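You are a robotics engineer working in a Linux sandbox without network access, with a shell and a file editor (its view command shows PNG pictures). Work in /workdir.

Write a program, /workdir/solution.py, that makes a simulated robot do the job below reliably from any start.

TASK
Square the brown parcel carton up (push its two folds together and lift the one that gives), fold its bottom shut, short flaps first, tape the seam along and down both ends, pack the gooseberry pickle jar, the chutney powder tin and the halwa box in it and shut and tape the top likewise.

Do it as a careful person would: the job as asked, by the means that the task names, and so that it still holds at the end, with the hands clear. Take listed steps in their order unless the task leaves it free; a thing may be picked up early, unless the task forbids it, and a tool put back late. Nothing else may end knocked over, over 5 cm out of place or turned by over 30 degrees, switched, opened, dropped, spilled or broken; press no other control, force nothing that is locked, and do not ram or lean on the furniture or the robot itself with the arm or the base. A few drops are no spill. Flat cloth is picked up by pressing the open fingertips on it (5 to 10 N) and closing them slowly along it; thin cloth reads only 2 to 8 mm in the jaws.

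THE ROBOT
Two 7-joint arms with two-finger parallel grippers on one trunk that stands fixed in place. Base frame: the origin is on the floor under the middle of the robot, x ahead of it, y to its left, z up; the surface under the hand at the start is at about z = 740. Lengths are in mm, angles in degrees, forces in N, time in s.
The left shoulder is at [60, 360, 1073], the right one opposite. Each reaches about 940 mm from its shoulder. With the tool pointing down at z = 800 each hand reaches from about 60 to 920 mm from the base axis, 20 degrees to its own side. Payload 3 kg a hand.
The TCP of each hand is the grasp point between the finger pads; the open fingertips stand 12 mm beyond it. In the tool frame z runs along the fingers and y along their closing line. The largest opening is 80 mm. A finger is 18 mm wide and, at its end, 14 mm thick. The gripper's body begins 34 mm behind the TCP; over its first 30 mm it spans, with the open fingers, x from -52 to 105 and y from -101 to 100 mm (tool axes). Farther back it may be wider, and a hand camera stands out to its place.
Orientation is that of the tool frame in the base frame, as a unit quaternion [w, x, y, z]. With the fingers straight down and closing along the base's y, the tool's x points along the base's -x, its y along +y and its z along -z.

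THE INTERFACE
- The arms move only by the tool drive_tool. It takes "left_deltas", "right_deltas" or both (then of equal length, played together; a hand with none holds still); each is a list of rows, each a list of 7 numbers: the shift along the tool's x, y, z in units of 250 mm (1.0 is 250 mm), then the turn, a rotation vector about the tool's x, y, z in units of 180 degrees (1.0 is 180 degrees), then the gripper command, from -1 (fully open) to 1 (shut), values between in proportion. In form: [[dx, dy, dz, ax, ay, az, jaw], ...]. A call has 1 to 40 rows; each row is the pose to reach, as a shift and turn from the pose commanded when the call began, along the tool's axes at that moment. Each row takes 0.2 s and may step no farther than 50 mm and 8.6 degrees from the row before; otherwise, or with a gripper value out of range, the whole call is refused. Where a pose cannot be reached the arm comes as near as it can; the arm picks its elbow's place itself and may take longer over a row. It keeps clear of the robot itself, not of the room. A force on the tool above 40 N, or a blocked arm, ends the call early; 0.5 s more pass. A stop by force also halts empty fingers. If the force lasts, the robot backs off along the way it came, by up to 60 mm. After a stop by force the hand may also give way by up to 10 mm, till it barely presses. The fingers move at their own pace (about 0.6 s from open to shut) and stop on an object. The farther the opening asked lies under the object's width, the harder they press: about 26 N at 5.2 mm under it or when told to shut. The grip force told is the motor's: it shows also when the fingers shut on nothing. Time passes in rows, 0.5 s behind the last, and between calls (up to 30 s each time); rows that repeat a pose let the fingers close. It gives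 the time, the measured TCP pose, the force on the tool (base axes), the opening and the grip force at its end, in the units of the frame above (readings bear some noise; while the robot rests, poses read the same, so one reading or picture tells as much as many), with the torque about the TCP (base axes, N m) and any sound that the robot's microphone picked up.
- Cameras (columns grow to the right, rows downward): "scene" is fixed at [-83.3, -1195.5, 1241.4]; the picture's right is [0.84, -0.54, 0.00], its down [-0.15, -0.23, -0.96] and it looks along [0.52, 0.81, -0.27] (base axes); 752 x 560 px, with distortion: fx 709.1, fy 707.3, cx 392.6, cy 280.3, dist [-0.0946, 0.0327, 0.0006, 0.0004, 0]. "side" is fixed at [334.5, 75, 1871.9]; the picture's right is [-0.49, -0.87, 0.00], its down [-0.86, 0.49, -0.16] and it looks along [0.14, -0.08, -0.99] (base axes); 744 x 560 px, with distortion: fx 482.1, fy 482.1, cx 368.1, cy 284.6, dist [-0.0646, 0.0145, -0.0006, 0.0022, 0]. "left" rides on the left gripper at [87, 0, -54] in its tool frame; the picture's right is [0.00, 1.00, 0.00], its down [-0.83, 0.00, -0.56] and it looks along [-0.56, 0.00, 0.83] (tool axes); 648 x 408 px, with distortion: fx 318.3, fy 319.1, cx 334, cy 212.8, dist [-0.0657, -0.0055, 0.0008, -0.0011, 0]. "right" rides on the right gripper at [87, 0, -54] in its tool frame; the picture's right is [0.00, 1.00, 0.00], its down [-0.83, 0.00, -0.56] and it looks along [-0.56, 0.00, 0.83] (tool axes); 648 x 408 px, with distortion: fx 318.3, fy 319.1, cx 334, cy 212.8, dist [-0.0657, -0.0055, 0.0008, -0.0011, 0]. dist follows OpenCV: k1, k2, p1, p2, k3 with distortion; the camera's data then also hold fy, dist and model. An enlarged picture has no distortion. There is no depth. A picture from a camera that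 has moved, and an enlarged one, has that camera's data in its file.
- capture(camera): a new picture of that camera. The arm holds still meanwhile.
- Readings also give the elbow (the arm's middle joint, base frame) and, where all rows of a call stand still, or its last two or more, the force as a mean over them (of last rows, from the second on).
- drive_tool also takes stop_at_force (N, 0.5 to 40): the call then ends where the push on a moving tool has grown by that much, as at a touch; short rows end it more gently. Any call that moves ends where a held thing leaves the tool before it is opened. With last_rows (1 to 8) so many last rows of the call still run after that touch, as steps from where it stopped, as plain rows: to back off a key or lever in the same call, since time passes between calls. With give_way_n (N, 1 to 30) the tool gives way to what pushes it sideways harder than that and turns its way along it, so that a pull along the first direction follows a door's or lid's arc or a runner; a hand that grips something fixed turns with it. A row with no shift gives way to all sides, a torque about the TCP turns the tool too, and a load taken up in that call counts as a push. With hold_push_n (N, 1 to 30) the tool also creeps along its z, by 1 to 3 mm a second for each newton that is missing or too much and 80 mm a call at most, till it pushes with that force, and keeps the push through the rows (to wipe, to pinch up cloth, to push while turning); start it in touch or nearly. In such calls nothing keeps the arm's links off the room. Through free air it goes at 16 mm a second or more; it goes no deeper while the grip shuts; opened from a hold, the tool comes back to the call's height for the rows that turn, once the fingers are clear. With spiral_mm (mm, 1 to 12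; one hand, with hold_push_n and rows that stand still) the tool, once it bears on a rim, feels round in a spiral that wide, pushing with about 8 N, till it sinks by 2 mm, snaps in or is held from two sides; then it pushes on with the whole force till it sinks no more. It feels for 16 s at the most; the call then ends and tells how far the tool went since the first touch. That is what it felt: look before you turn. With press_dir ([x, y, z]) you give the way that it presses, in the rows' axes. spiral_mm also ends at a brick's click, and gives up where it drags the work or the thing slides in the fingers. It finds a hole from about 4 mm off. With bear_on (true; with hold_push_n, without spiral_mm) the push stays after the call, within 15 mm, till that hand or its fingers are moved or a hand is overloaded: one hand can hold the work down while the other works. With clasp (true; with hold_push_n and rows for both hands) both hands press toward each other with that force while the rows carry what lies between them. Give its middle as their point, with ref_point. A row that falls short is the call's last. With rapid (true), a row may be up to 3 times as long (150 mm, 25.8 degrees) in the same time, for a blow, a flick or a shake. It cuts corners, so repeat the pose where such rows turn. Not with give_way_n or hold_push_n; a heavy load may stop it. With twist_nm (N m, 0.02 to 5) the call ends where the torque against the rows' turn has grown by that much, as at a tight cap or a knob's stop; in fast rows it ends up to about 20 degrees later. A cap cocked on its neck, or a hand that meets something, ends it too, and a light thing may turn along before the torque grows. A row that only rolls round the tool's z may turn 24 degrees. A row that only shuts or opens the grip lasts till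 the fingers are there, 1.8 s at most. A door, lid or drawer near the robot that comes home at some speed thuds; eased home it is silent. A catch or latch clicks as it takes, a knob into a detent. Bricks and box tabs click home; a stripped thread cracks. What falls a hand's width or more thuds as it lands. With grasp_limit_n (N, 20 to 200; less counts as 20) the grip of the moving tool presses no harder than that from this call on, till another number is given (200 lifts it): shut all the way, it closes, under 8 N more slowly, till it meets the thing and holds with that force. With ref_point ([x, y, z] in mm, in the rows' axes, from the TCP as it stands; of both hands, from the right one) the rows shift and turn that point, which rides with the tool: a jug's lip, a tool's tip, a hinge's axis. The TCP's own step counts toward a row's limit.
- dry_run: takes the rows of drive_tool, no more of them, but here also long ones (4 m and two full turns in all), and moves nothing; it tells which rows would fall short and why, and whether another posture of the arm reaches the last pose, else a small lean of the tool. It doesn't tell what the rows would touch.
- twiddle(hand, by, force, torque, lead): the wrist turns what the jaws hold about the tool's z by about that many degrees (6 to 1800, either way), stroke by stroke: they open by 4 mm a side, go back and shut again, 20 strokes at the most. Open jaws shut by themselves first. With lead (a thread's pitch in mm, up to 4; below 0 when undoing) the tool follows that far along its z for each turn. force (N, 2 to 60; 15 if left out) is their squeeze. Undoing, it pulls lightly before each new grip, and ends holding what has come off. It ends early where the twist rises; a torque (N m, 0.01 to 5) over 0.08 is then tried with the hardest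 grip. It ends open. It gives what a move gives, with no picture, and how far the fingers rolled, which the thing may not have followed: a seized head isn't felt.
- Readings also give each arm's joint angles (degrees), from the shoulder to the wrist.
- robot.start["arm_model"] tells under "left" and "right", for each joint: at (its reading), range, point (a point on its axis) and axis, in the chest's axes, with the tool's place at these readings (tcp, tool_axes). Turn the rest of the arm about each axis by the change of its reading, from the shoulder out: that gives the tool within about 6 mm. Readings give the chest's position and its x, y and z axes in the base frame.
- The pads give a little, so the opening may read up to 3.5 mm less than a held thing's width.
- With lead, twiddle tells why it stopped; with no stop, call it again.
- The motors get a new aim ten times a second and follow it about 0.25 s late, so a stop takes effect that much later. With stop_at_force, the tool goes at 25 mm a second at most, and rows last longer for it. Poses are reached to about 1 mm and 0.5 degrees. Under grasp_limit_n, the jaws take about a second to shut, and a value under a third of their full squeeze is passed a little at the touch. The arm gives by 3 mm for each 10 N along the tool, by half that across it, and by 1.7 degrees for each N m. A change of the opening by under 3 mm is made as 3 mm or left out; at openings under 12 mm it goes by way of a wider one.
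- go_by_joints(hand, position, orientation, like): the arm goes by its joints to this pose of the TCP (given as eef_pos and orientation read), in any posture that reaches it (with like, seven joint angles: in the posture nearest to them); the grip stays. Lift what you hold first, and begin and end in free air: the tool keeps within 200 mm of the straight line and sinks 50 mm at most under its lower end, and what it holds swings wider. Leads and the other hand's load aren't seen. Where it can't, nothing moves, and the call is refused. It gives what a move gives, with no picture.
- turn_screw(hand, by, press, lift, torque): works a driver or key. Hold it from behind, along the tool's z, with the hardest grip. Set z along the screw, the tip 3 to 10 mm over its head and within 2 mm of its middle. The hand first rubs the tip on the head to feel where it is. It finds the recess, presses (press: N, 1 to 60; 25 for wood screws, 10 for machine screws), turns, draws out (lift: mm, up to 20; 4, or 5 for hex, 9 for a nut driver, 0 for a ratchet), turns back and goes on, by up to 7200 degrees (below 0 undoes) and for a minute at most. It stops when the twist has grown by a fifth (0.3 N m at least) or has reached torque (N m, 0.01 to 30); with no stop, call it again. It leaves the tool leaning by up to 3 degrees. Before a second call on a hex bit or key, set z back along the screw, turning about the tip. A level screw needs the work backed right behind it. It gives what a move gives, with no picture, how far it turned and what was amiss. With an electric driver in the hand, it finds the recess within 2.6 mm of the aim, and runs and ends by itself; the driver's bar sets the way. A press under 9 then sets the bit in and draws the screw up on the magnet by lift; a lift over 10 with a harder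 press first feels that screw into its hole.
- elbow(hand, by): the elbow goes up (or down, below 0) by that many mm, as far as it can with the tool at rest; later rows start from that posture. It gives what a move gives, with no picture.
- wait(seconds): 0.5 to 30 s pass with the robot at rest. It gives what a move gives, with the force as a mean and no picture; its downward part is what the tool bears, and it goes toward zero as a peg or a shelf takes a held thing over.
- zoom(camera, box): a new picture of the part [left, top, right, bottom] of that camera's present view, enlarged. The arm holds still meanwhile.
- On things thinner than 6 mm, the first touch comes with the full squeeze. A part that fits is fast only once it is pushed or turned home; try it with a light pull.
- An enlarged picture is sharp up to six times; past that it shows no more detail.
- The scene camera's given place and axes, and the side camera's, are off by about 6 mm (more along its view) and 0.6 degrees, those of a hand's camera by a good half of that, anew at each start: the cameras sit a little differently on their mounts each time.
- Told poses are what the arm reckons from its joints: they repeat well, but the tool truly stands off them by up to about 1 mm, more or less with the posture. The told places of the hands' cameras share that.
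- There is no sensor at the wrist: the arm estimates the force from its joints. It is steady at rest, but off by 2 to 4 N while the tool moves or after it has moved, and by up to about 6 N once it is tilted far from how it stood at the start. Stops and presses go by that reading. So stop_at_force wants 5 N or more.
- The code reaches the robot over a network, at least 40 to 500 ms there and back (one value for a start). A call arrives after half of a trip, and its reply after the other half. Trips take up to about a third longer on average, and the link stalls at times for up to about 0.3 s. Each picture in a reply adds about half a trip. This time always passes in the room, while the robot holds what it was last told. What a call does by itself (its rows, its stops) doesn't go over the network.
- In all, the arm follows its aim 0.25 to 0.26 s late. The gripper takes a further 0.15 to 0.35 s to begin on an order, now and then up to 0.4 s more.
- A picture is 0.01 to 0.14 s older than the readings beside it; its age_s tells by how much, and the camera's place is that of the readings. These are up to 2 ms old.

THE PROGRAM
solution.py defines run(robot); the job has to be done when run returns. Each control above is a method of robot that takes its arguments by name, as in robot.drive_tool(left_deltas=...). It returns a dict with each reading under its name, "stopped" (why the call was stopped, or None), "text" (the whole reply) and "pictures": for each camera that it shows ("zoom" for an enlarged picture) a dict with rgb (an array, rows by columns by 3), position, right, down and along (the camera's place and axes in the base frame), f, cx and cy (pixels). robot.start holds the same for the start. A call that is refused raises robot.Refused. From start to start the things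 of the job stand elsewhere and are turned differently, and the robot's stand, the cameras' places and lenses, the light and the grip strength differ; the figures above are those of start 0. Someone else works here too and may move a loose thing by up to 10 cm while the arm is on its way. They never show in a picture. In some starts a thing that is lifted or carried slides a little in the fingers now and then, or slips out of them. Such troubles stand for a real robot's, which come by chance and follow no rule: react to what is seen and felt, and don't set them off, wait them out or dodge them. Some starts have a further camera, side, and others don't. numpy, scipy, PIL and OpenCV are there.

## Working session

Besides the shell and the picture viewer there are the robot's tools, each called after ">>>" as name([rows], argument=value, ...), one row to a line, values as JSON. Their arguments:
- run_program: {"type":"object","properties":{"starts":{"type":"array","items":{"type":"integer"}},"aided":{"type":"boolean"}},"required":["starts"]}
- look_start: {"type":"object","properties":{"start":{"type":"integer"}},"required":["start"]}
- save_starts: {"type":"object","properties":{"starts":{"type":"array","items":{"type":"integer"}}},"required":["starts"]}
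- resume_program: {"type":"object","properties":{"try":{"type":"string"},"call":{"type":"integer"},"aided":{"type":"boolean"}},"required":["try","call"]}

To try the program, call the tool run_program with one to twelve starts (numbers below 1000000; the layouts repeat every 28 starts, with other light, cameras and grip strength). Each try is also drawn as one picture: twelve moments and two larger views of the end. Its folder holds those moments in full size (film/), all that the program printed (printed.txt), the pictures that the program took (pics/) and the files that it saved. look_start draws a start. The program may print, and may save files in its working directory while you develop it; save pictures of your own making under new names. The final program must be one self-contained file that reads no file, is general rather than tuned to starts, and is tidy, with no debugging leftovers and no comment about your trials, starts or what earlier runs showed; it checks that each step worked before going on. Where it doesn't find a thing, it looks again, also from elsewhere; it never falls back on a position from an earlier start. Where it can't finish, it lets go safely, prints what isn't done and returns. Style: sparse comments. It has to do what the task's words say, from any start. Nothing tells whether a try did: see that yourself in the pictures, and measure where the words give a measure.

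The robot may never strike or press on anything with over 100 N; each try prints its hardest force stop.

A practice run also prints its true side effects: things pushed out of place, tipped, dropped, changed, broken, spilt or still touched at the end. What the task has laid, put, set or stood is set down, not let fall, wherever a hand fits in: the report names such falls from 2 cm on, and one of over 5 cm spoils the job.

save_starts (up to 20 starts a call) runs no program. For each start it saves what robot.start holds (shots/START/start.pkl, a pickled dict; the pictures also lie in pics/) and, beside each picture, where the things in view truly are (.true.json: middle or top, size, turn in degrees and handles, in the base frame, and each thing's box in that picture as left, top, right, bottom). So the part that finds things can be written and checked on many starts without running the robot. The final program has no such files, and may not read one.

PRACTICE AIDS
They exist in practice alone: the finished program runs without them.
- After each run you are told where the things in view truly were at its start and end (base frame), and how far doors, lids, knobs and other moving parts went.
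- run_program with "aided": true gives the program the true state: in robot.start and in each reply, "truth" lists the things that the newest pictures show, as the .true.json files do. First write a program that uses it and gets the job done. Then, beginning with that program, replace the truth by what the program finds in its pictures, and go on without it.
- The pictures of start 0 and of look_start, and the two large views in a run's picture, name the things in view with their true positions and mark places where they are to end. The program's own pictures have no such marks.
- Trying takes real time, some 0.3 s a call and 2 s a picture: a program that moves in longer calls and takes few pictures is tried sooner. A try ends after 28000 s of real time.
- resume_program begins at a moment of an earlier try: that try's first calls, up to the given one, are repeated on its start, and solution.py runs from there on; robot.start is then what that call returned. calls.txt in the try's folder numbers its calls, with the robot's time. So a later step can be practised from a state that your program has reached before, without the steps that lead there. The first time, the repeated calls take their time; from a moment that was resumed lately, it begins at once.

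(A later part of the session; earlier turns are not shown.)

```bash
cd /workdir; cat p/50_job.py
```

```text
# ---------------------------------------------------------------- the job

# Where each item goes in the carton (s, n), the heading of the hand's camera from e, and the hand's lean.
PLACES = {HALWA: (0, 0, -119, 0), JAR: (63, -10, 180, 20), TIN: (-63, 10, 0, 20)}
TRIES = 5


class Job:
    def __init__(self, robot):
        self.ground = Ground()
        self.rig = Rig(robot, self.ground)
        self.eyes = Eyes(self.rig, self.ground)
        self.carton = self.expected = self.work = self.turning = self.gun = self.gun_home = None
        self.items, self.views, self.hold = {}, [], Hold()

    def steps(self):
        """Each step's name, its action, and the test of what is seen afterwards."""
        def shutting(end):
            return [(f'fold the short {end} flaps', self.fold_short, lambda: self.carton.short > 35 and self.carton.angle > 78),
                    (f'fold the long {end} flaps', self.fold_long, lambda: self.carton.long > 28),
                    (f'tape the {end}', self.tape, self.is_taped)]

        return [('find the things', self.find_things, lambda: self.work is not None),
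                ('push the carton open', self.push_open, lambda: self.carton.angle > 20),
                ('square the carton', self.square, lambda: self.carton.angle > 52),
                ('stand the carton on its top', self.stand_up, lambda: self.carton.standing),
                *shutting('bottom'),
                ('turn the carton over', self.turn_over, lambda: self.carton.shut),
                ('stand the carton on its bottom', self.stand_up, lambda: self.carton.standing),
                ('spread the top flaps', self.spread, lambda: self.carton.long < -35),
                *((f'pack the {name}', functools.partial(self.pack, name), functools.partial(self.is_packed, name)) for name in ITEMS),
                *shutting('top')]

    def perform(self, action, test):
        for _ in range(TRIES):
            try:
                action()
            except Blocked as mishap:
                print('Interrupted:', mishap)
                self.rig.withdraw()
                self.free_hands()
            self.look()
            if test():
                return
        raise Failed(f'it did not work in {TRIES} tries')

    def free_hands(self):
        for _ in range(3):
            try:
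                return self.put_gun(self.gun) if self.rig.load['right'] is not None else None
            except Blocked:
                self.rig.withdraw()

    def expect(self, **changes):
        self.expected = dataclasses.replace(self.carton, **changes)

    def view_from(self, viewpoint, spot):
        try:
            self.rig.enter([viewpoint(spot)], spot)
        except Blocked:
            self.rig.withdraw()
        self.views += self.eyes.take()

    def look(self):
        """Find the carton, either as expected or as it was: from above, and failing that from elsewhere."""
        guesses = [carton for carton in (self.expected, self.carton) if carton]
        self.expected, self.views = None, []
        for viewpoint in (perch_key, near_key, lambda spot: survey_key(400)) if guesses else ():
            self.view_from(viewpoint, guesses[0].middle())
            found = self.eyes.carton(self.views, guesses)
            if found:
                self.carton = found
                return
        raise Failed('the carton is not to be seen')

    def do(self, way, sequel=()):
        """Follow the way, in postures that also suit its sequel."""
        self.rig.enter([*way, *sequel], self.carton.middle())
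        self.rig.follow(way[1:])

    def find_things(self):
        rig, eyes = self.rig, self.eyes
        for x in (330, 400, 270):
            rig.follow([survey_key(x)])
            views = eyes.take()
            guess = eyes.seek_carton(views, Carton(Spot(550, -120, 280)), 260, 88)
            for viewpoint in (near_key, perch_key):
                rig.follow([viewpoint(guess.middle())])
                views += eyes.take()
            carton, agreeing = eyes.fit_carton(views, guess, (0.3, 0.1, 0.1), calibrate=True)
            self.gun, self.items = eyes.gun(views, Spot(580, -480, 0), 240, range(-48, 73, 8), 0.3), eyes.items(views)
            if agreeing > 0.85 and self.gun and len(self.items) == len(ITEMS):
                eyes.map_table(views, carton, self.gun, self.items)
                self.carton, self.work = carton, choose_work(self.ground)
                return
        raise Failed('the carton, the tape gun or an item is not to be seen')

    def push_open(self):
        for _ in range(3):
            route = choose_squaring(self.ground, self.carton.spot, self.work)
            if np.linalg.norm(route[-1].c - route[0].c) + abs(route[-1].yaw - route[0].yaw) == 0:
                break
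            self.expect(spot=route[-1])
            approach, slide, retreat = dragging_way(route)
            self.do(approach, slide + retreat)
            self.rig.follow(slide, hold_push_n=15)
            self.rig.follow(retreat)
            self.look()
        self.expect(spot=self.carton.spot.moved(60), angle=40)
        self.do(opening_way(self.carton.spot))

    def square(self):
        self.expect(spot=self.carton.spot.moved(75), angle=62)
        self.do(bending_way(self.carton.spot, self.carton.angle))

    def stand_up(self):
        tube, angle = self.carton.spot, self.carton.angle
        by = choose_slide(self.ground, tube, angle)
        if by > 10 and not self.carton.shut:
            self.expect(spot=tube.moved(-by - 5))
            self.do(sliding_way(tube, angle, by + 5))
            self.look()
        self.expect(spot=self.work, standing=True, angle=max(72, self.carton.angle))
        self.do(standing_way(self.carton.spot, self.carton.angle, self.work, self.carton.foot))

    def fold_short(self):
        self.expect(angle=87, short=55)
        approach, press, retreat = creasing_way(self.carton.spot, self.carton.shut)
        self.do(approach, press + retreat)
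        # The flaps jam until they have drawn the carton square, so they are worked in.
        for force in (16, 18, 20, 22, 24):
            self.rig.follow(press, stop_at_force=force)
            if all(self.rig.pose(h)[0][2] < press[-1][h][0][2] + (11 if self.carton.shut else 7) for h in HANDS):
                break
            self.rig.follow(retreat[:1] + approach[-1:])
        self.rig.follow(retreat)

    def fold_long(self):
        self.expect(long=46)
        self.do(folding_way(self.carton.spot, self.carton.hinge, self.carton.long < -25))

    def find_gun(self):
        """Bring the right hand over the gun, wherever it lies now."""
        for _ in range(4):
            self.rig.enter([over_gun(self.gun)] + sum(gripping_way(self.gun), []), self.carton.spot)
            views = self.eyes.take(['right'])
            gun = self.eyes.gun(views, self.gun, 112, self.gun.yaw + np.arange(-56, 57, 8), 0.65)
            if gun:
                near, self.gun = np.linalg.norm(gun.c - self.gun.c) < 30 and abs(wrap(gun.yaw - self.gun.yaw)) < 15, gun
                self.ground.mark('gun', 58, gun_outlines(gun))
                if near:
                    return
            else:
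                for x in (330, 420):
                    self.rig.enter([survey_key(x)], Spot(x, -100, 0))
                    views += self.eyes.take()
                self.gun = self.eyes.gun(views, self.gun, 320, range(0, 360, 12), 0.25) or self.gun
        raise Failed('the tape gun is not to be seen')

    def take_gun(self):
        for _ in range(TRIES):
            self.find_gun()
            self.gun_home, self.hold = self.gun_home or self.gun, Hold()
            grip, lift = gripping_way(self.gun)
            try:
                self.rig.follow(grip)
                if 18 < self.rig.opening('right') < 26:
                    self.rig.follow(lift)
                    self.rig.load['right'] = GUN
                    return
            except Blocked as mishap:
                print('Interrupted:', mishap)
            self.rig.withdraw()
        raise Failed('the tape gun cannot be gripped')

    def put_gun(self, spot):
        def at(lift, step=45):
            return key(right=gun_pose(spot, lift, self.hold), step=step)

        self.rig.enter([at(330), at(0)], self.carton.spot)
        self.rig.follow([at(25, 30)])
        self.rig.follow([at(0, 5)], stop_at_force=12)
        self.rig.load['right'], self.gun = None, spot
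        self.ground.mark('gun', 58, gun_outlines(spot))
        self.rig.follow([key(right=jaws(self.rig.aim['right'], 56))] * 3 + [at(250)])

    def lay_tape(self):
        """One pass with the gun. On the end walls each press is repeated until tape is heard to come off the roll."""
        rig, box, top = self.rig, self.carton.spot, self.carton.hinge + 6

        def way(stage):
            return taping_way(box, top, self.hold)[stage]

        def roll(stage, normal, level, force):
            """Press the roller against the face with this normal, and correct the hold by where they meet."""
            ripped = rig.hears('rip', way(stage), hold_push_n=force, press_dir=(rig.aim['right'][1].T @ -normal).tolist())
            miss = (self.hold.place(rig.pose('right'))[0] - box.at(0, 0, top)) @ normal - level
            self.note(stage)  #dev
            if abs(miss) > 20:
                raise Blocked('the roller has missed the carton')
            self.hold.along += miss
            return ripped

        rig.enter(sum(taping_way(box, top, self.hold).values(), []), box)
        self.hold = self.eyes.hold(self.eyes.take(['left'])[0], rig.pose('right')) or self.hold
        self.note('show')  #dev
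        rig.follow(way('hold'))
        # The grip bears little steady push across the gun, so the tape is dabbed onto the near wall.
        for stage in (('near', depth) for depth in WALL_DEPTHS[::-1]):
            for _ in range(4):
                rig.follow(way(stage)[:1])
                ripped = rig.hears('rip', way(stage)[1:], rapid=True)
                self.hold.along, self.hold.tilt = self.hold.along + 0.8, self.hold.tilt - 0.3
                self.note(stage)  #dev
                if ripped:
                    break
        rig.follow(way('over'))
        roll('begin', UP, 10, 9)
        rig.follow(way('let go'))
        roll('along', UP, 10, 9)
        rig.follow(way('round'))
        for stage in (('far', depth) for depth in WALL_DEPTHS):
            for force in (6, 7.5, 9):
                if roll(stage, box.e, 114, force):
                    break
        if not rig.hears('snap', way('cut')):
            print('The tape was not heard to part.')
        rig.follow(way('clear'))

    def tape(self):
        self.take_gun()
        if not self.carton.shut:
            self.turning = choose_turning(self.ground, self.carton.spot)
            self.gun = choose_parking(self.ground, self.gun_home, swept(turning_way(self.carton.spot, self.turning)))
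        else:
            self.gun = self.gun_home
        self.lay_tape()
        self.expect(long=90, short=90)
        self.put_gun(self.gun)

    def is_taped(self):
        self.view_from(ends_key, self.carton.spot)
        return self.carton.long > 75 and self.eyes.taped(self.views, self.carton)

    def turn_over(self):
        self.expect(spot=self.turning.moved(0, 35), standing=False, shut=True, short=0, long=0)
        self.do(turning_way(self.carton.spot, self.turning))

    def spread(self):
        self.expect(long=-58)
        self.do(spreading_way(self.carton.spot))

    def find_item(self, name):
        """Bring the left hand over the item, wherever it stands now."""
        for height in (150, 150, 330, 150):
            spot, views = self.items[name].spot, []
            for aside in (-45, 45):
                above = [key((spot.c + V(-height / 4, aside, 70 + height), DOWN, 80))]
                self.rig.follow(above) if views else self.rig.enter(above, self.carton.spot)
                views += self.eyes.take(['left'])
            others = [item.spot for other, item in self.items.items() if other != name and KINDS[other].colour == KINDS[name].colour]
            item = self.eyes.item(views, name, spot, height, others)
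            if item:
                self.items[name] = item
                self.ground.mark(name, item.top, [KINDS[name].outline(item.spot)])
                if height < 200 and np.linalg.norm(item.spot.c - spot.c) < 40:
                    return item
        raise Failed(f'the {name} is not to be seen')

    def place_of(self, name):
        s, n, facing, _ = PLACES[name]
        return Spot(*self.carton.spot.at(s, n)[:2], self.carton.spot.yaw + facing)

    def pack(self, name):
        item, goal, lean, arm = self.find_item(name), self.place_of(name), PLACES[name][3], self.rig.arms['left']
        yaws = range(0, 360, 20) if lean else (item.spot.yaw, item.spot.yaw + 180)

        def ways(yaw):
            return packing_way(Spot(*item.spot.c[:2], yaw), item.top, KINDS[name].width, goal, lean)

        def worth(yaw):
            take, carry, lower, _ = ways(yaw)
            margin = arm.follow(arm.zero, [k['left'] for k in take + carry + lower])[1]
            return min(self.ground.clearance(swept(take), [name]), 8) * 3 + min(margin, 15) - 0.03 * abs(wrap(yaw - goal.yaw))

        take, carry, lower, leave = ways(max(yaws, key=worth))
        self.rig.enter(take + carry + lower + leave, self.carton.spot)
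        self.rig.follow(take[1:], grasp_limit_n=20)
        if abs(self.rig.opening('left') - KINDS[name].width + 2) > 6:
            raise Blocked(f'the {name} is not in the fingers')
        self.rig.follow(carry)
        self.rig.follow(lower, stop_at_force=10)
        self.rig.follow([key(jaws(self.rig.aim['left'], KINDS[name].width + 9))] * 3 + leave, grasp_limit_n=200)

    def is_packed(self, name):
        if self.eyes.inside(self.views, name, self.place_of(name)):
            del self.items[name], self.ground.things[name]
        return name not in self.items


def run(robot):
    job = Job(robot)
    steps = job.steps()
    try:
        while steps:
            job.perform(*steps[0][1:])
            del steps[0]
    except Exception as failure:
        job.rig.withdraw()
        job.free_hands()
        print(f'Stopped: {failure}. Not done: ' + '; '.join(name for name, _, _ in steps))
    else:
        print('The carton is packed and taped.')
```

```bash
cd /workdir; cat p/38_models.py p/40_eyes.py
```

```text
# ---------------------------------------------------------------- the things

@dataclasses.dataclass
class Carton:
    """spot is the middle of the lowest wall while the carton lies, and of its footprint once it stands.

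    angle is that of its corners. short and long tell how far the near (or upper) flaps are folded in;
    the flaps of the other end are either straight or shut.
    """
    spot: Spot
    angle: float = 2.0
    standing: bool = False
    shut: bool = False
    short: float = 0.0
    long: float = 0.0

    @property
    def foot(self):
        return 53 if self.shut else 121

    @property
    def hinge(self):
        return 99 if self.shut else 168

    def middle(self):
        return self.spot if self.standing else self.spot.moved(70 * cosd(self.angle))

    def panels(self):
        """Middles, axes and half sizes of the walls and flaps."""
        rise = V(cosd(self.angle), 0, sind(self.angle))
        core, aside = 70 * rise + 3.3 * UP, np.cross(Y, rise)
        found = []
        for middle, across, inward, width, depth, fold in (
                (core - 70 * rise, X, UP, 100, 51, self.long), (core + 70 * rise, X, -UP, 100, 51, self.long),
                (core - 100 * X, rise, aside, 70, 47, self.short), (core + 100 * X, rise, -aside, 70, 47, self.short)):
            middle = middle - 1.7 * inward
            found.append((middle, (across, Y, inward), (width, 50, 1.7)))
            for end, bent in ((-Y, fold), (Y, 90 * self.shut)):
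                along = end * cosd(bent) + inward * sind(bent)
                found.append((middle + end * depth + along * 35, (across, along, np.cross(across, along)), (width - 0.5, 35, 1.7)))
        middles, axes, halves = (np.array(part, float) for part in zip(*found))
        turn = rot(UP, self.spot.yaw)
        if self.standing:
            middles, turn = middles - core - Y * self.foot, turn @ rot(-X, 90)
        return self.spot.c + middles @ turn.T, axes @ turn.T, halves


@dataclasses.dataclass
class Item:
    spot: Spot
    top: float


def disc(radius, s=0.0, n=0.0, z=0.0, count=24):
    """Points on a circle, each with its outward normal."""
    normals = np.array([heading(a) for a in np.arange(count) * 360 / count])
    return np.hstack([V(s, n, z) + radius * normals, normals])


def oblong(half_s, half_n, s=0.0, n=0.0, z=0.0):
    """Points on a rectangle's sides, each with its outward normal."""
    return np.array([(*(V(s, n, z) + sign * normal * out + along * t), *(sign * normal))
                     for normal, out, along, half in ((X, half_s, Y, half_n), (Y, half_n, X, half_s)) for sign in (-1, 1)
                     for t in np.linspace(5 - half, half - 5, int(half / 3))])


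@dataclasses.dataclass
class Kind:
    colour: str
    rim: np.ndarray
    height: float
    width: float
    yaws: tuple = (0,)

    def outline(self, spot):
        return cv2.convexHull((self.rim[:, :3] @ rot(UP, spot.yaw).T + spot.c)[:, :2].astype(np.float32))[:, 0]


ITEMS = HALWA, JAR, TIN = 'halwa box', 'gooseberry pickle jar', 'chutney powder tin'
KINDS = {HALWA: Kind('orange', oblong(40, 20), 60, 40, tuple(range(0, 180, 10))),
         JAR: Kind('yellow', disc(27), 68, 54), TIN: Kind('yellow', disc(27.5), 70, 55)}
BOARD, FLOOR = 8, 7  # heights of the board that the items come on, and of the carton's floor
GUN_RIM = np.vstack([disc(37.5, 36.5, 11.3, 54), oblong(63, 11.5, -90, -17.2, 43)])
GUN_ROLL = disc(45, 36.5, 11.3, 54)[:, :3]


# ---------------------------------------------------------------- vision

def chroma(rgb):
    red, green, blue = np.moveaxis(np.log(rgb + 4.0), -1, 0)
    return blue - red, green - (red + blue) / 2


def opened(mask, size):
    return cv2.morphologyEx(mask.astype(np.uint8), cv2.MORPH_OPEN, np.ones((size, size), np.uint8)) > 0


class View:
    """One picture of a hand's camera. Colours are told by how they differ from the table's."""

    def __init__(self, hand, picture, mount):
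        self.hand, self.rgb = hand, picture['rgb'].astype(np.float32)
        self.told = np.array(picture['position'], float), np.column_stack([picture[k] for k in ('right', 'down', 'along')])
        self.lens = np.array([[picture['f'], 0, picture['cx']], [0, picture.get('fy', picture['f']), picture['cy']], [0, 0, 1]])
        self.distortion = np.array(picture.get('dist', np.zeros(5)), float)
        self.remount(mount)
        smooth = cv2.GaussianBlur(self.rgb, (0, 0), 0.8)
        cool, green = chroma(smooth)
        light = smooth.mean(-1)
        table = (cool > 0.1) & (cool < 0.6) & (green > 0.02) & (light > 50)
        if table.mean() > 0.02:
            cool, green = cool - np.median(cool[table]), green - np.median(green[table])
        else:
            cool, green = cool - 0.27, green - 0.06
        warm = (cool < -0.6) & (green > -0.1) & (light > 22)
        self.masks = {'table': (cool > -0.16) & (cool < 0.3) & (green > -0.05) & (green < 0.1) & (light > 25),
                      'blue': (cool > 0.4) & (light > 25), 'card': warm & (green < 0.26),
                      'orange': warm & (cool < -1.1) & (green < 0.2), 'yellow': warm & (green > 0.22)}

    def remount(self, mount):
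        """Correct the told place of the camera by a shift and a turn in its own axes."""
        self.origin = self.told[0] + self.told[1] @ mount[:3]
        self.axes = self.told[1] @ cv2.Rodrigues(np.radians(mount[3:]))[0]

    def pixels(self, points):
        local = (points - self.origin) @ self.axes
        depth = np.maximum(local[..., 2], 1e-3)
        x, y = np.clip(local[..., 0] / depth, -1.4, 1.4), np.clip(local[..., 1] / depth, -1.4, 1.4)
        (k1, k2, p1, p2), r = self.distortion[:4], x * x + y * y
        gain = 1 + k1 * r + k2 * r * r
        x, y = x * gain + 2 * p1 * x * y + p2 * (r + 2 * x * x), y * gain + p1 * (r + 2 * y * y) + 2 * p2 * x * y
        return np.stack([x * self.lens[0, 0] + self.lens[0, 2], y * self.lens[1, 1] + self.lens[1, 2]], -1)

    def sights(self, pixels):
        """Directions of the pixels in the camera's axes."""
        if not len(pixels):
            return np.empty((0, 3))
        flat = cv2.undistortPoints(np.array(pixels, float)[:, None], self.lens, self.distortion)[:, 0]
        sights = np.column_stack([flat, np.ones(len(flat))])
        return sights / np.linalg.norm(sights, axis=1, keepdims=True)

    @staticmethod
    def read(image, pixels):
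        """Values of the image at the pixels; NaN outside it."""
        where = np.moveaxis(pixels[..., ::-1], -1, 0)
        if image.ndim == 3:
            return np.stack([View.read(image[..., i], pixels) for i in range(3)], -1)
        return map_coordinates(image.astype(np.float32), where, order=1, cval=np.nan)

    def share(self, colour, points):
        return self.read(self.masks[colour], self.pixels(points))

    def card_edge(self):
        """Pixels, to a fraction, where card borders on the table."""
        card, table = (self.masks[colour].astype(np.float32) for colour in ('card', 'table'))
        field = cv2.GaussianBlur(card - table, (0, 0), 1.5)
        inner = field > 0
        rows, columns = np.nonzero(inner & (cv2.erode(inner.astype(np.uint8), np.eye(3, dtype=np.uint8) | 1) == 0))
        pixels = np.column_stack([columns, rows]).astype(float)
        inward = np.column_stack([g[rows, columns] for g in np.gradient(field)[::-1]])
        inward /= np.linalg.norm(inward, axis=1, keepdims=True) + 1e-9
        keep = (self.read(card, pixels + 2 * inward) > 0.9) & (self.read(table, pixels - 4 * inward) > 0.9)
        pixels, inward, offsets = pixels[keep], inward[keep], np.arange(-4, 2.1, 0.5)
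        profile = self.read(self.rgb[..., 0] - self.rgb[..., 2], pixels[:, None] + offsets[:, None] * inward[:, None])
        level = np.clip((profile - profile[:, :1]) / (profile[:, -1:] - profile[:, :1] + 1e-6), 0, 1)
        return pixels + (offsets[-1] + 0.25 - 0.5 * level.sum(1))[:, None] * inward


def miss_distance(origin, rays, panels):
    """By how much each ray passes the nearest panel; negative where it meets one."""
    middles, axes, halves = panels
    along = np.einsum('rk,pak->rpa', rays, axes)
    start = np.einsum('pk,pak->pa', origin - middles, axes)
    a, b = np.roll(along, 1, 2), np.roll(along, 2, 2)
    apart = abs(np.roll(start, 1, 1) * b - np.roll(start, 2, 1) * a) - np.roll(halves, 1, 1) * abs(b) - np.roll(halves, 2, 1) * abs(a)
    return (apart / (np.hypot(a, b) + 1e-9)).max(2).min(1)


def set_out(points, places):
    """The points of a thing at each of the places (x, y, yaw)."""
    c, s = np.cos(np.radians(places[:, 2:])), np.sin(np.radians(places[:, 2:]))
    x, y, z = points[:, 0], points[:, 1], points[:, 2]
    return np.stack([places[:, :1] + c * x - s * y, places[:, 1:2] + s * x + c * y, np.broadcast_to(TABLE + z, (len(places), len(z)))], -1)


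def places_about(spot, reach, step, yaws):
    offsets = np.arange(-(reach // step), reach // step + 1) * step
    return np.array([(spot.c[0] + x, spot.c[1] + y, yaw) for x in offsets for y in offsets for yaw in yaws], float)


def likeness(views, colour, inside, outside, places):
    """How well the colour covers the points inside, and spares those outside, with the thing at each place."""
    scores = np.full((len(views), len(places)), np.nan)
    for score, view in zip(scores, views):
        middle = view.share(colour, set_out(inside[::len(inside) // 4], places))
        score[np.isfinite(middle).all(1)] = 0
        likely = np.nansum(middle, 1) > 1
        covered, spilt = (view.share(colour, set_out(points, places[likely])) for points in (inside, outside))
        score[likely] = np.where(np.isfinite(covered).mean(1) > 0.7, np.nan_to_num(covered, nan=0.5).mean(1)
                                 - np.nan_to_num(spilt).sum(1) / max(1, len(outside)), np.nan)
    return np.nansum(scores, 0) / np.maximum(np.isfinite(scores).sum(0), min(2, len(views)) * 0.65)


def match(views, colour, rim, z, places):
    """Scores of the places for a coloured top face with this rim."""
    inside, outside = (np.vstack([rim[:, :3] + rim[:, 3:] * d for d in ds]) + UP * z for ds in ((-4, -11), (9,)))
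    return likeness(views, colour, inside, outside, places)


def trace(views, rim, spot, z):
    """Fit the rim at height z to the colour edges beside it. Returns the place and the share of edges that agree."""
    state = V(*spot.c[:2], spot.yaw)

    def posed(state):
        turn = rot(UP, state[2])
        return rim[:, :3] @ turn.T + V(state[0], state[1], TABLE + z), rim[:, 3:] @ turn.T

    def misses(state):
        points, normals = posed(state)
        out = []
        for view, chosen, rays in edges:
            hits = view.origin + rays * ((points[chosen, 2] - view.origin[2]) / rays[:, 2])[:, None]
            out.append(((hits - points[chosen]) * normals[chosen]).sum(1))
        return np.concatenate(out + [(state - first) * V(0.01, 0.01, 0.02)])

    first = state
    for reach in (8, 5, 3):
        points, normals = posed(state)
        offsets, edges = np.arange(-reach, reach + 0.1, 0.25), []
        for view in views:
            pixels = view.pixels(points[:, None] + offsets[:, None] * normals[:, None])
            change = gaussian_filter1d(view.read(view.rgb, pixels), 3, axis=1, order=1, mode='nearest')
            strength = np.linalg.norm(change, axis=2) * (1 - 0.4 * (offsets / reach) ** 2)
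            facing = ((view.origin - points) * normals).sum(1) / (view.origin[2] - points[:, 2])
            chosen = np.flatnonzero(np.isfinite(strength).all(1) & (facing < 0.1))
            edges.append((view, chosen, view.sights(pixels[chosen, strength[chosen].argmax(1)]) @ view.axes.T))
        state = least_squares(misses, state, loss='cauchy', f_scale=0.8).x
    left = abs(misses(state)[:-3])
    return Spot(*state), float((left < 1.5).sum() / max(len(left), 0.4 * len(rim)))


class Eyes:
    def __init__(self, rig, ground):
        self.rig, self.ground = rig, ground
        self.mounts = {h: np.zeros(6) for h in HANDS}

    def take(self, hands=HANDS):
        self.rig.send('wait', seconds=0.5)
        return [View(h, self.rig.robot.capture(camera=h)['pictures'][h], self.mounts[h]) for h in hands]

    @staticmethod
    def seek_carton(views, guess, reach, turn):
        """The guess, moved to where card best covers it."""
        middles, axes, halves = dataclasses.replace(guess, spot=Spot(0, 0, 0)).panels()
        inside = np.vstack([middles + (axes[:, 0] * (halves[:, :1] - 4) * a + axes[:, 1] * (halves[:, 1:2] - 4) * b)
                            for a, b in ((0, 0), (-1, -1), (-1, 1), (1, -1), (1, 1), (0, -1), (0, 1))]) - TABLE * UP
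        spot = guess.spot
        for step, turn_step in ((20, 8), (6, 2)):
            places = places_about(spot, reach, step, spot.yaw + np.arange(-(turn // turn_step), turn // turn_step + 1) * turn_step)
            away = np.linalg.norm(places - V(*guess.spot.c[:2], guess.spot.yaw), axis=1)
            spot, reach, turn = Spot(*places[np.argmax(likeness(views, 'card', inside, inside[:0], places) - 5e-5 * away)]), 18, 6
        return dataclasses.replace(guess, spot=spot)

    def fit_carton(self, views, guess, slack, calibrate=False):
        """Fit the carton's silhouette; slack is how far angle, short and long may be off. Also returns the share that agrees."""
        data = []
        for view in views:
            rows, columns = np.nonzero(cv2.erode(view.masks['table'].astype(np.uint8), np.ones((5, 5), np.uint8))[::7, ::7])
            edge, bare = view.sights(view.card_edge()[::2]), view.sights(7 * np.column_stack([columns, rows]))
            data.append([sights[miss_distance(view.origin, sights @ view.axes.T, guess.panels()) < near]
                         for sights, near in ((edge, 45), (bare, 25))])
        first = np.r_[guess.spot.c[:2], guess.spot.yaw, guess.angle, guess.short, guess.long, np.zeros(12 * calibrate)]
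        spread = np.r_[100, 100, 30, slack, np.tile([2.5, 2.5, 2.5, 0.25, 0.25, 0.25], 2 * calibrate)]

        def carton(state):
            return dataclasses.replace(guess, spot=Spot(*state[:3]), angle=state[3], short=state[4], long=state[5])

        def misses(state):
            panels, edges, bare = carton(state).panels(), [], []
            for view, sights in zip(views, data):
                if calibrate:
                    view.remount(state[6:].reshape(2, 6)[HANDS.index(view.hand)])
                edges.append(miss_distance(view.origin, sights[0] @ view.axes.T, panels))
                bare.append(np.minimum(miss_distance(view.origin, sights[1] @ view.axes.T, panels), 0))
            return np.concatenate(edges), np.concatenate(bare)

        def costs(state, scale):
            miss = np.concatenate(misses(state))
            return np.r_[scale * np.sign(miss) * np.sqrt(np.log1p((miss / scale) ** 2)), 4 * (state - first) / spread]

        state = first
        for scale in (6, 1.5):
            state = least_squares(costs, state, args=(scale,), x_scale=np.minimum(spread, 2), diff_step=None, max_nfev=15).x
        edges, bare = misses(state)
        if calibrate:
            self.mounts = dict(zip(HANDS, state[6:].reshape(2, 6)))
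        good, bad = (abs(edges) < 3).sum(), 3 * (bare < -4).sum() + ((abs(edges) > 3) & (edges < 12)).sum()
        return carton(state), float(good / max(good + bad, 60))

    def carton(self, views, guesses, slack=(15, 20, 20)):
        """The carton as seen, starting from the guess that suits best; or None."""
        fits = []
        for seeking, guess in itertools.product((False, True), guesses):
            fits.append(self.fit_carton(views, self.seek_carton(views, guess, 140, 48) if seeking else guess, slack))
            if fits[-1][1] > 0.87:
                break
        found, agreeing = max(fits, key=lambda fit: fit[1])
        return found if agreeing > 0.7 else None

    @staticmethod
    def taped(views, carton):
        """Whether the seam and its ends down the walls are more orange all along than the card beside them."""
        box, top = carton.spot, carton.hinge + 6
        faces = [(UP, [(s, top) for s in range(-92, 93, 8)])]
        faces += [(side * box.e, [(side * 104, top - depth) for depth in range(10, 31, 4)]) for side in (-1, 1)]
        least = []
        for normal, line in faces:
            points = np.array([[box.at(s, n, z) for n in (-14, -8, 8, 14, -50, -40, 40, 50)] for s, z in line])
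            contrast = np.zeros(len(line))
            for view in views:
                if unit(view.origin - points[0, 0]) @ normal > 0.35:
                    cool = chroma(view.read(view.rgb, view.pixels(points)))[0]
                    contrast = np.fmax(contrast, cool[:, 4:].mean(1) - cool[:, :4].mean(1))
            least.append(contrast.min())
        print('seam', np.round(least, 2))  #dev
        return min(least) > 0.2

    @staticmethod
    def gun(views, about, reach, yaws, least):
        places = places_about(about, reach, 8, yaws)
        inside = GUN_RIM[:, :3] - 7 * GUN_RIM[:, 3:]
        scores = likeness(views, 'blue', inside, inside[:0], places) * likeness(views, 'card', GUN_ROLL, inside[:0], places)
        spot, agreeing = trace(views, GUN_RIM, Spot(*places[scores.argmax()]), 0)
        print('gun', scores.max(), agreeing)  #dev
        return spot if scores.max() > least and agreeing > 0.6 else None

    @staticmethod
    def hold(view, pose):
        """How the gun sits in the hand at this pose, from the outline of its handle; or None."""
        def misses(state):
            roller, axes = Hold(*state).place(pose)
            handle = (roller + axes @ V(-233.5, 33, 0))[None], axes.T[None], V(57, 5.3, 8)[None]
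            return miss_distance(view.origin, rays, handle) - 6

        blue = opened(view.masks['blue'], 5).astype(np.uint8)
        rays = view.sights(np.argwhere(blue > cv2.erode(blue, None))[:, ::-1]) @ view.axes.T
        state = first = V(*dataclasses.astuple(Hold()))
        rays = rays[misses(first) < 25]
        for scale in (8, 3, 1):
            state = least_squares(lambda s: np.r_[misses(s), 0.3 * (s - first)], state, loss='cauchy', f_scale=scale).x
        print('hold', state, (abs(misses(state)) < 1.5).sum(), len(rays))  #dev
        if (abs(misses(state)) < 1.5).sum() < max(100, 0.45 * len(rays)):
            return None
        state[1] -= np.clip(state[1] - first[1], -3, 3)
        return Hold(*state)

    @staticmethod
    def item(views, name, about, reach, others=()):
        """The item near the spot about, or None; others are the spots of items that are not meant."""
        kind = KINDS[name]
        places = places_about(about, reach, 5, kind.yaws)
        for other in others:
            places = places[np.linalg.norm(places[:, :2] - other.c[:2], axis=1) > 35]
        scores = match(views, kind.colour, kind.rim, kind.height + 6, places)
        best = np.argmax(scores - 0.15 / reach * np.linalg.norm(places[:, :2] - about.c[:2], axis=1))
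        spot = trace(views, kind.rim, Spot(*places[best]), kind.height + 6)[0]
        beside = set_out(kind.rim[:, :3] + 6 * kind.rim[:, 3:], V(*spot.c[:2], spot.yaw)[None])[0]
        on_table = np.nan_to_num([view.share('table', beside) for view in views]).max(0).mean()
        top = kind.height + BOARD * (on_table < 0.45)
        spot, agreeing = trace(views, kind.rim, spot, top)
        print('item', name[:5], scores[best].round(2), round(agreeing, 2), on_table.round(2))  #dev
        return Item(spot, top) if scores[best] > 0.4 and agreeing > 0.5 else None

    @staticmethod
    def inside(views, name, spot):
        """Whether one of the views shows the item's top near this spot in the carton."""
        kind = KINDS[name]
        score = max(match([view], kind.colour, kind.rim, kind.height + FLOOR, places_about(spot, 20, 5, kind.yaws)).max() for view in views)
        print('inside', name[:5], score)  #dev
        return score > 0.5

    def items(self, views):
        """All items that can be found. The jar's lid is the brighter of the two."""
        found = {}
        for name in KINDS:
            item = self.item(views, name, Spot(600, 160, 0), 300, [other.spot for other in found.values()])
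            if item:
                found[name] = item
        if JAR in found and TIN in found:
            def brightness(item):
                lid = disc(16)[:, :3] + item.spot.at(0, 0, item.top)
                return np.nanmedian([view.read(view.rgb[..., 1], view.pixels(lid)) for view in views])

            found[TIN], found[JAR] = sorted((found[JAR], found[TIN]), key=brightness)
        return found

    def map_table(self, views, carton, gun, items):
        """Enter the table's edges and whatever else stands on it in the map."""
        ground, points = self.ground, self.ground.points()
        free = opened(np.any([view.share('table', points) > 0.9 for view in views], 0), 4)
        flat = ground.fill([rectangle(carton.spot, (-112, 252), (-133, 133))])
        labels = cv2.connectedComponents((free | flat).astype(np.uint8))[1]
        free &= labels == labels[flat][0]
        ground.table = ground.distance(ground.fill([cv2.boxPoints(cv2.minAreaRect(points[free][:, :2].astype(np.float32)))]))
        ground.mark('gun', 58, gun_outlines(gun))
        for name, item in items.items():
            ground.mark(name, item.top, [KINDS[name].outline(item.spot)])
        rest = opened((ground.table < -12) & ~free & ~flat & (ground.things['gun'][1] > 25), 4)
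        tall = opened(rest & (np.min([ground.things[name][1] for name in items], 0) > 70), 9)
        ground.things['low'] = 8, ground.distance(rest)
        ground.things['tall'] = 130, ground.distance(tall)
        ground.things['high'] = 270, np.maximum(ground.distance(tall), 70 - ground.distance(free))
```

```bash
cd /workdir; cat p/45_layout.py; cat dev/m_full.py; cat dev/mk.sh; cat dev/sm.py; ls runs | tail -30
```

```text
# ---------------------------------------------------------------- choice of places

ORIGIN = Spot(0, 0, 0)
RIGHT_SHOULDER = np.array([(60, -360, 1073, 125), (60, -360, 973, 65), (60, -360, 873, 65)], float)


def swept(way, gun=False):
    """Spheres around the hands at all waypoints."""
    solids = {'left': HAND, 'right': np.vstack([HAND, GUN]) if gun else HAND}
    return np.vstack([placed(solids[h], k[h]) for k in way for h in HANDS if k[h]])


def moved_to(solid, spot):
    return placed(solid, (spot.c - TABLE * UP, rot(UP, spot.yaw)))


def short_of(value, wanted):
    return max(0.0, wanted - value) ** 2 / wanted


def route_between(a, b, lag=1.0, count=7):
    """Places from a to b; with a lag over 1 the turning comes late."""
    return [Spot(*(a.c + (b.c - a.c) * t)[:2], a.yaw + wrap(b.yaw - a.yaw) * t ** lag) for t in np.linspace(0, 1, count)]


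def wrist_room(tube, angle):
    """How far the left wrist stays from the right shoulder as it reaches for the lying carton."""
    return gap(swept(standing_way(tube, angle, tube, 121)[:2]), RIGHT_SHOULDER)


def choose_work(ground):
    """Where the standing carton is folded, taped and packed."""
    foot = dotted(rectangle(ORIGIN, (-104, 104), (-74, 74)))
    skewed = dotted(np.array([ORIGIN.at(s * 102 + n * 26, n * 68) for s, n in ((-1, -1), (1, -1), (1, 1), (-1, 1))]))
    column = np.vstack([foot, skewed]) - V(0, 0, 100, 0)
    early = np.vstack([swept(spreading_way(ORIGIN)), swept(turning_way(ORIGIN, Spot(40, 0, 32))),
                       swept(sum(taping_way(ORIGIN, 174, Hold()).values(), []), gun=True)])
    late = np.vstack([swept(sum(creasing_way(ORIGIN, True), [])), swept(folding_way(ORIGIN, 99, True)),
                      swept(sum(taping_way(ORIGIN, 106, Hold()).values(), []), gun=True)])

    def cost(spot, aside):
        x, y = spot.c[:2]
        room = min(ground.clearance(moved_to(early, spot), ['gun']), ground.clearance(moved_to(late, spot), ['gun', *ITEMS]))
        awkward = (0.06 * abs(x - 515) + 0.15 * max(0, -130 - y) + 0.2 * max(0, 335 - x - y)
                   + np.interp(x, [540, 590], [1, 5]) * (0.04 * abs(y - np.interp(x, [550, 590], [-70, -112])) + 0.4 * abs(aside)))
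        return (short_of(room, 25) + 2 * short_of(ground.clearance(moved_to(column, spot)), 15)
                + 0.3 * short_of(ground.support(moved_to(foot, spot)), 15) + awkward)

    # The farther off the carton stands, the more it has to be turned for the right hand to reach behind it.
    places = [(Spot(x, y, np.interp(x, [460, 500, 550, 590], [238, 232, 228, 226]) + aside), aside)
              for x in range(460, 591, 10) for y in range(-170, -39, 10) for aside in (-4, 0, 4)
              if (aside == 0 or 485 < x < 565) and math.hypot(x, y - 400) < 793]
    return min(places, key=lambda place: cost(*place))[0]


def choose_squaring(ground, flat, work):
    """The route along which the flat carton is slid to where there is room to square it and stand it up."""
    outline = dotted(rectangle(ORIGIN, (-102, 242), (-121, 121)), 3)
    base = dotted(rectangle(ORIGIN, (-100, 240), (-51, 51)))
    hands = swept(opening_way(ORIGIN) + bending_way(ORIGIN.moved(60), 40))
    lying = dotted(rectangle(ORIGIN, (-100, 130), (-121, 121)), 3)
    at_present = min(ground.clearance(moved_to(outline, flat)), 12)

    def at_rest(spot):
        x, y = spot.c[:2]
        carried = min(ground.clearance(moved_to(lying, s)) for s in [spot.moved(135)] + route_between(spot.moved(60), work, count=3)[:2])
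        shift = np.linalg.norm(spot.c - flat.c) + 2 * abs(wrap(spot.yaw - flat.yaw))
        awkward = (max(0, 470 - x) + max(0, x - 620) + max(0, y - 10) + max(0, np.interp(x, [500, 600], [-170, -110]) - y)
                   + 3 * max(0, abs(wrap(spot.yaw - 266)) - 5))
        return (short_of(min(ground.clearance(moved_to(hands, spot)), carried), 25) + 0.25 * awkward
                + 3 * short_of(ground.support(moved_to(base, spot)), 12) + 0.02 * shift + 3 * (shift > 0))

    def on_the_way(route):
        return 3 * max(0, at_present - min(ground.clearance(moved_to(outline, s)) for s in route))

    spots = [flat] + [Spot(x, y, yaw) for x in range(440, 681, 15) for y in range(-200, 41, 10) for yaw in (256, 262, 270, 276)]
    rated = sorted(((at_rest(spot), spot) for spot in spots), key=lambda r: r[0])[:150]
    routes = [(cost, route_between(flat, spot, lag, 13)) for cost, spot in rated for lag in (1, 2.5, 0.4)]
    return min(routes, key=lambda r: r[0] + on_the_way(r[1]))[1]


def choose_slide(ground, tube, angle):
    """How far the lying carton is slid to the left before the left hand takes it."""
    def wanted(by):
        outline = dotted(rectangle(tube.moved(-by), (-110, 130), (-121, 121)), 3)
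        return wrist_room(tube.moved(-by), angle) < 35 and ground.clearance(outline) > 15

    return next((by for by in range(0, 300, 10) if not wanted(by)), 300)


def choose_turning(ground, work):
    """Where the carton is turned over. Near the robot, the right wrist has to be turned away from its shoulder."""
    def cost(spot):
        awkward = 0.2 * abs(spot.yaw - 263) + 1.2 * max(0, 264 + (460 - spot.c[0]) / 4 - spot.yaw)
        return (short_of(ground.clearance(swept(turning_way(work, spot)), ['gun']), 25) + short_of(wrist_room(spot.moved(0, 35), 90), 50)
                + 0.04 * np.linalg.norm(spot.c - work.c) + awkward)

    return min((Spot(*work.at(s, n)[:2], yaw) for s in range(-40, 81, 15) for n in (-20, 0, 20) for yaw in (257, 263, 269)), key=cost)


def choose_parking(ground, home, busy):
    """A place for the gun, as near its own as can be, that is clear of the solid busy."""
    def cost(spot):
        trial = Ground()
        trial.mark('gun', 58, gun_outlines(spot))
        outline = dotted(rectangle(spot, (-100, 154), (-63, 63)))
        return (short_of(trial.clearance(busy), 25) + 3 * short_of(min(ground.support(outline), ground.clearance(outline, ['gun'])), 15)
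                + 0.03 * np.linalg.norm(spot.c - home.c))

    return min((Spot(*home.c[:2] + V(dx, dy), home.yaw) for dx in range(-60, 61, 30) for dy in range(0, -241, -20)), key=cost)

def freeze(o):
    if isinstance(o,dict): return {k:freeze(v) for k,v in o.items() if k!='pictures'}
    if isinstance(o,(list,tuple)): return type(o)(freeze(v) for v in o)
    if type(o).__name__ in ('Spot','Carton','Item','Arm','Ground','Hold'): return {'__c':type(o).__name__,'d':freeze(o.__dict__)}
    return o
def thaw(o):
    if isinstance(o,dict) and '__c' in o: x=object.__new__(globals()[o['__c']]); x.__dict__.update(thaw(o['d'])); return x
    if isinstance(o,dict): return {k:thaw(v) for k,v in o.items()}
    if isinstance(o,(list,tuple)): return type(o)(thaw(v) for v in o)
    return o
QLOG=[]
class Proxy:
    def __init__(s,robot,n): s.r,s.n,s.start,s.Refused,s.T,s.t,s.shots=robot,n,robot.start,robot.Refused,{},0,[]; s.fresh={}
    def __getattr__(s,name):
        def f(**k):
            s.n+=1
            try: r=getattr(s.r,name)(**k)
            except s.Refused as e: print(f'   #{s.n} REFUSED {name}: {e}',k.get('hand',''),V(*k.get('like',[])).round(),V(*k.get('position',[])).round()); raise
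            s.t=r.get('t',s.t)
            if name in('drive_tool','go_by_joints'): QLOG.append((name,k,{a:b for a,b in r.items() if 'joint a' in a or 'eef' in a or 'orient' in a or a=='stopped'}))
            if name=='dry_run':
                if 'short' in r['text']: print(f'   #{s.n} dry',r['text'][:330].replace('\n',' '))
                return r
            if name=='capture':
                t=tdict(r.get('truth') or [])
                for nm,x in t.items():
                    if nm in s.T and 'centre' in x and not nm.startswith('carton ') and nm!='carton':
                        d=V(*x['centre'])-V(*s.T[nm]['centre'])
                        if np.linalg.norm(d)>8: print(f"   #{s.n} MOVED {nm[:10]} by{d} to{V(*x['centre'])} {x.get('foot_top_z')}")
                s.T.update(t); s.fresh.update(t)
                s.shots.append(dict(n=s.n,hand=k['camera'],pic=r['pictures'][k['camera']],truth=t))
            elif name!='wait':
                s.fresh={}
                heard=' '.join(l for l in r['text'].split('\n') if l.startswith('heard'))
                if r['stopped'] or heard and VERBOSE is not None or VERBOSE or name=='go_by_joints':
                    rows=len(k.get('left_deltas') or k.get('right_deltas') or [])
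                    print(f"   #{s.n} t{s.t:.0f} {name[:5]} {k.get('hand','')} {rows} L{V(*r['left_ft_force'])} {r['left_grip_width']:.0f} R{V(*r['right_ft_force'])} {r['right_grip_width']:.0f} {heard} {(r['stopped'] or '')[:90]}"+(f" q{V(*r[k['hand']+'_joint angles']).round()}" if 'hand' in k else ''))
            return r
        return f
def derr(a,b): d=a.c-b.c; return f'({d@b.e:.1f},{d@b.n:.1f},{wrap(a.yaw-b.yaw):.1f})'
def spy(job,px):
    eyes=job.eyes; fit,gun,item=eyes.fit_carton,eyes.gun,eyes.item
    def fit2(views,guess,*a,**k):
        c,q=fit(views,guess,*a,**k); o=f'  #{px.n} fit {cs(c)} q{q:.2f} from{derr(guess.spot,c.spot)}'
        try: t=true_carton(px.fresh,guess); o+=f' err{derr(c.spot,t.spot)} true th{t.angle:.0f} {"up" if t.standing else "ly"} {flaps(px.fresh)}'
        except Exception as e: pass
        px.shots[-1].setdefault('fits',[]).append(freeze((guess,c,q,len(views),dict(eyes.mounts)))); print(o); return c,q
    def gun2(*a,**k):
        g=gun(*a,**k); x=px.fresh.get('blue tape gun')
        print(f'  #{px.n} gun',g and sp(g),x and g and derr(g,Spot(*x['centre'][:2],x['yaw']))); return g
    def item2(views,name,*a,**k):
        i=item(views,name,*a,**k); x=px.fresh.get(name)
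        print(f'  #{px.n} {name[:5]}',i and (sp(i.spot),i.top),x and i and (derr(i.spot,Spot(*x['centre'][:2],x['yaw'])),x['foot_top_z'][1]-740)); return i
    eyes.fit_carton,eyes.gun,eyes.item=fit2,gun2,item2
def run(robot):
    first=0; px=Proxy(robot,0); t0=time.time()
    if RESUME:
        st=pickle.load(open(RESUME,'rb')); first=st['step']; px.n=st['n']; px.start=dict(st['start'],**{k:v for k,v in robot.start.items() if k not in('arm_model',)})
    job=Job(px)
    if RESUME:
        d=thaw(st['job']); job.ground.__dict__.update(d.pop('ground').__dict__); job.__dict__.update(d); job.rig.__dict__.update(thaw(st['rig'])); job.eyes.mounts=st['mounts']
    spy(job,px)
    try:
        for i,(name,step,test) in enumerate(job.steps()):
            if i<first: continue
            pickle.dump(dict(step=i,n=px.n,start=freeze(px.start),mounts=job.eyes.mounts,job=freeze({k:v for k,v in job.__dict__.items() if k not in('rig','eyes','views')}),
                             rig=freeze({k:getattr(job.rig,k) for k in('aim','load')})),open(f'state{i}.pkl','wb'))
            if i>LAST: break
            print(f'== {i} {name} #{px.n} t{px.t:.0f} real{time.time()-t0:.0f}'); job.perform(step,test)
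            if i==0: print('  work',sp(job.work))
    except Exception as e: print(traceback.format_exc()[-700:])
    print(f'== end #{px.n} t{px.t:.0f} real{time.time()-t0:.0f}')
    pickle.dump(px.shots,open('shots2.pkl','wb')); pickle.dump(QLOG,open('qlog.pkl','wb'))
def peek(job,tag='',cams=('side',)):
    px=job.rig.robot; px.fresh={}
    for c in cams: px.capture(camera=c)
    try: t=true_carton(px.fresh,job.carton); o=f'{derr(t.spot,job.carton.spot)} th{t.angle:.0f} {flaps(px.fresh)}'
    except Exception: o='?'
    print(f'  #{px.n} {tag} {o} L{job.rig.force("left")} {job.rig.opening("left"):.0f} R{job.rig.force("right")} {job.rig.opening("right"):.0f}')

def true_hold(job):
    x=job.rig.robot.fresh.get('blue tape gun')
    if not x or not x.get('handles'): return None
    p,R=job.rig.pose('right'); c,h=R.T@(V(*x['centre'])-p),R.T@(V(*x['handles'][0])-p)
    d=c-h; tilt=math.degrees(math.atan2(d[2],-d[0])); H=Hold(tilt); g=H.tool@c
    H.along,H.above=g[0]+143.5,g[2]; H.y=(g[1],(H.tool@h)[1]); return H
def hs(H): return H and f'hold({H.tilt:.1f},{H.along:.1f},{H.above:.1f})'+(f' y{V(*H.y)}' if hasattr(H,'y') else '')
def loc(job,H):
    p,R=job.rig.pose('right'); b=job.carton.spot; d=p+R@H.tool.T@H.roller-b.c; return f'({d@b.e:.0f},{d@b.n:.0f},{d[2]-job.carton.hinge-6:.0f})'
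def st(job,tag,cams=('right',)):
    b=job.carton.spot; rig=job.rig; px=rig.robot; T=V(*rig.reply['right_torque'])@b.n; w=rig.opening('right'); F={h:V(rig.force(h)@b.e,rig.force(h)@b.n,rig.force(h)[2]) for h in HANDS}; px.fresh={}
    for c in cams: px.capture(camera=c)
    try: t=true_carton(px.fresh,job.carton); o=f'{derr(t.spot,b)} {flaps({k:v for k,v in px.fresh.items() if ("back " in k or "front " in k) and ("top" in k)==job.carton.shut})}'
    except Exception: o=''
    H=true_hold(job); px.shots[-1]['hold']=freeze(H)
    print(f"  #{px.n} {tag} R{loc(job,H or Hold())} FR{F['right']} FL{F['left']} T{T:.2f} w{w:.1f} {hs(H)} {o} {rig.heard.replace('heard: ','')}"); rig.heard=''
    return H
def keep(job,name,step):
    rig=job.rig
    pickle.dump(dict(step=step,n=rig.robot.n,start=freeze(rig.robot.start),mounts=job.eyes.mounts,job=freeze({k:v for k,v in job.__dict__.items() if k not in('rig','eyes','views')}),rig=freeze({k:getattr(rig,k) for k in('aim','load')})),open(f'state{name}.pkl','wb'))

def note(self,tag):
    if NOTES: h=self.rig.heard; st(self,f'{tag} {hs(self.hold)[4:]}'); self.rig.heard=h
NOTES=1
Job.note=note
#!/bin/bash
# mk.sh last [verbose] [run-folder step] [experiment]
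cd /workdir; python3 dev/build.py dev/m_full.py
R=None; [ -n "$3" ] && R="'/workdir/runs/$3/state$4.pkl'" && python3 -c "import pickle;print('call',pickle.load(open($R,'rb'))['n'])"
echo "LAST,VERBOSE,RESUME=$1,${2:-0},$R" >> solution.py
[ -n "$5" ] && cat $5 >> solution.py; python3 -c "compile(open('solution.py').read(),'s','exec')"
import sys,glob,re
# sm.py run-number [starts] : short summary of logs
N=sys.argv[1]; only=sys.argv[2:]
for d in sorted(glob.glob(f'/workdir/runs/{N}_*'),key=lambda d:int(d.split('start')[1])):
    if only and d.split('start')[1] not in only: continue
    out=[]; steps=''
    try: L=open(d+'/log.txt').read().split('\n')
    except OSError: L=open(d+'/printed.txt').read().split('\n')
    cur=''
    for l in L:
        l=l.strip(); o=None
        if l.startswith('=='):
            w=l.split(); cur=w[1]; steps+=f' {cur}{w[-3]}'+(f' {w[-2]} {w[-1]}' if cur=='end' else ''); continue
        if ' dry ' in l:
            o='dry '+';'.join(f"{m[0][0]}{m[1]}:{m[2][:14].replace('the arm would ','meet').replace('joint ','j')} {float(m[3]):.0f}/{float(m[4]):.0f}" for m in re.findall(r'(left|right) hand would fall short[^(]*\(row (\d+): (.*?); short by ([\d.]+) mm and ([\d.]+)',l))
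        elif ' fit ' in l:
            q=float(re.search(r' q([\d.]+)',l)[1]); e=re.search(r'err\((.*?)\)',l); f=re.search(r'from\((.*?)\)',l)
            big=e and max(abs(float(x)) for x in e[1].split(','))>3.5; far=max(abs(float(x)) for x in f[1].split(','))>15
            if q<.85 or big or far and cur!='0': o=re.sub(r'fit \(.*?\) | true.*','',l)
        elif re.match(r'#\d+ (gun|halwa|goose|chutn)',l):
            e=re.findall(r'\(([-\d.]+),([-\d.]+),([-\d.]+)\)',l)
            if not e or cur!='0' and len(e)>1 and max(abs(float(x)) for x in e[1][:2])>2.5: o=l.replace('np.int64','')
        elif l.startswith('seam'): o=l
        elif l.startswith('inside'): o=l[:17] if float(l.split()[-1])<.7 else None
        elif l.startswith(('item ','gun ')): pass
        elif l.startswith('hold'): o=l
        elif 'go_by' in l and 'REFUSED' not in l and 'stopped' not in l: pass
        elif ' drive ' in l:
            if 'as much as was asked' in l or 'stopped' not in l and 'thud' not in l and 'crack' not in l: continue
            o=re.sub(r' +',' ',l).replace('the force on the tool passed its limit','LIMIT').replace('stopped in ','')[:130]
        elif l.startswith('Interrupted: stopped'): pass
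        elif l: o=l[:170]
        if o: out.append((cur,o))
    print('##',d.split('/')[-1],steps)
    last=None; line=''
    for c,o in out:
        if c!=last: line+=f'\n {c}: '; last=c
        else: line+=' | '
        line+=o
    print(line[1:][:2600])
087_start12
088_start29
088_start30
088_start36
088_start47
089_start30
090_start29
091_start29
092_start29
093_start29
094_start29
095_start29
096_start29
097_start56
097_start57
097_start59
097_start60
097_start61
097_start62
097_start63
097_start68
097_start69
097_start77
097_start81
097_start82
098_start56
099_start56
100_start56
101_start56
102_start56
```

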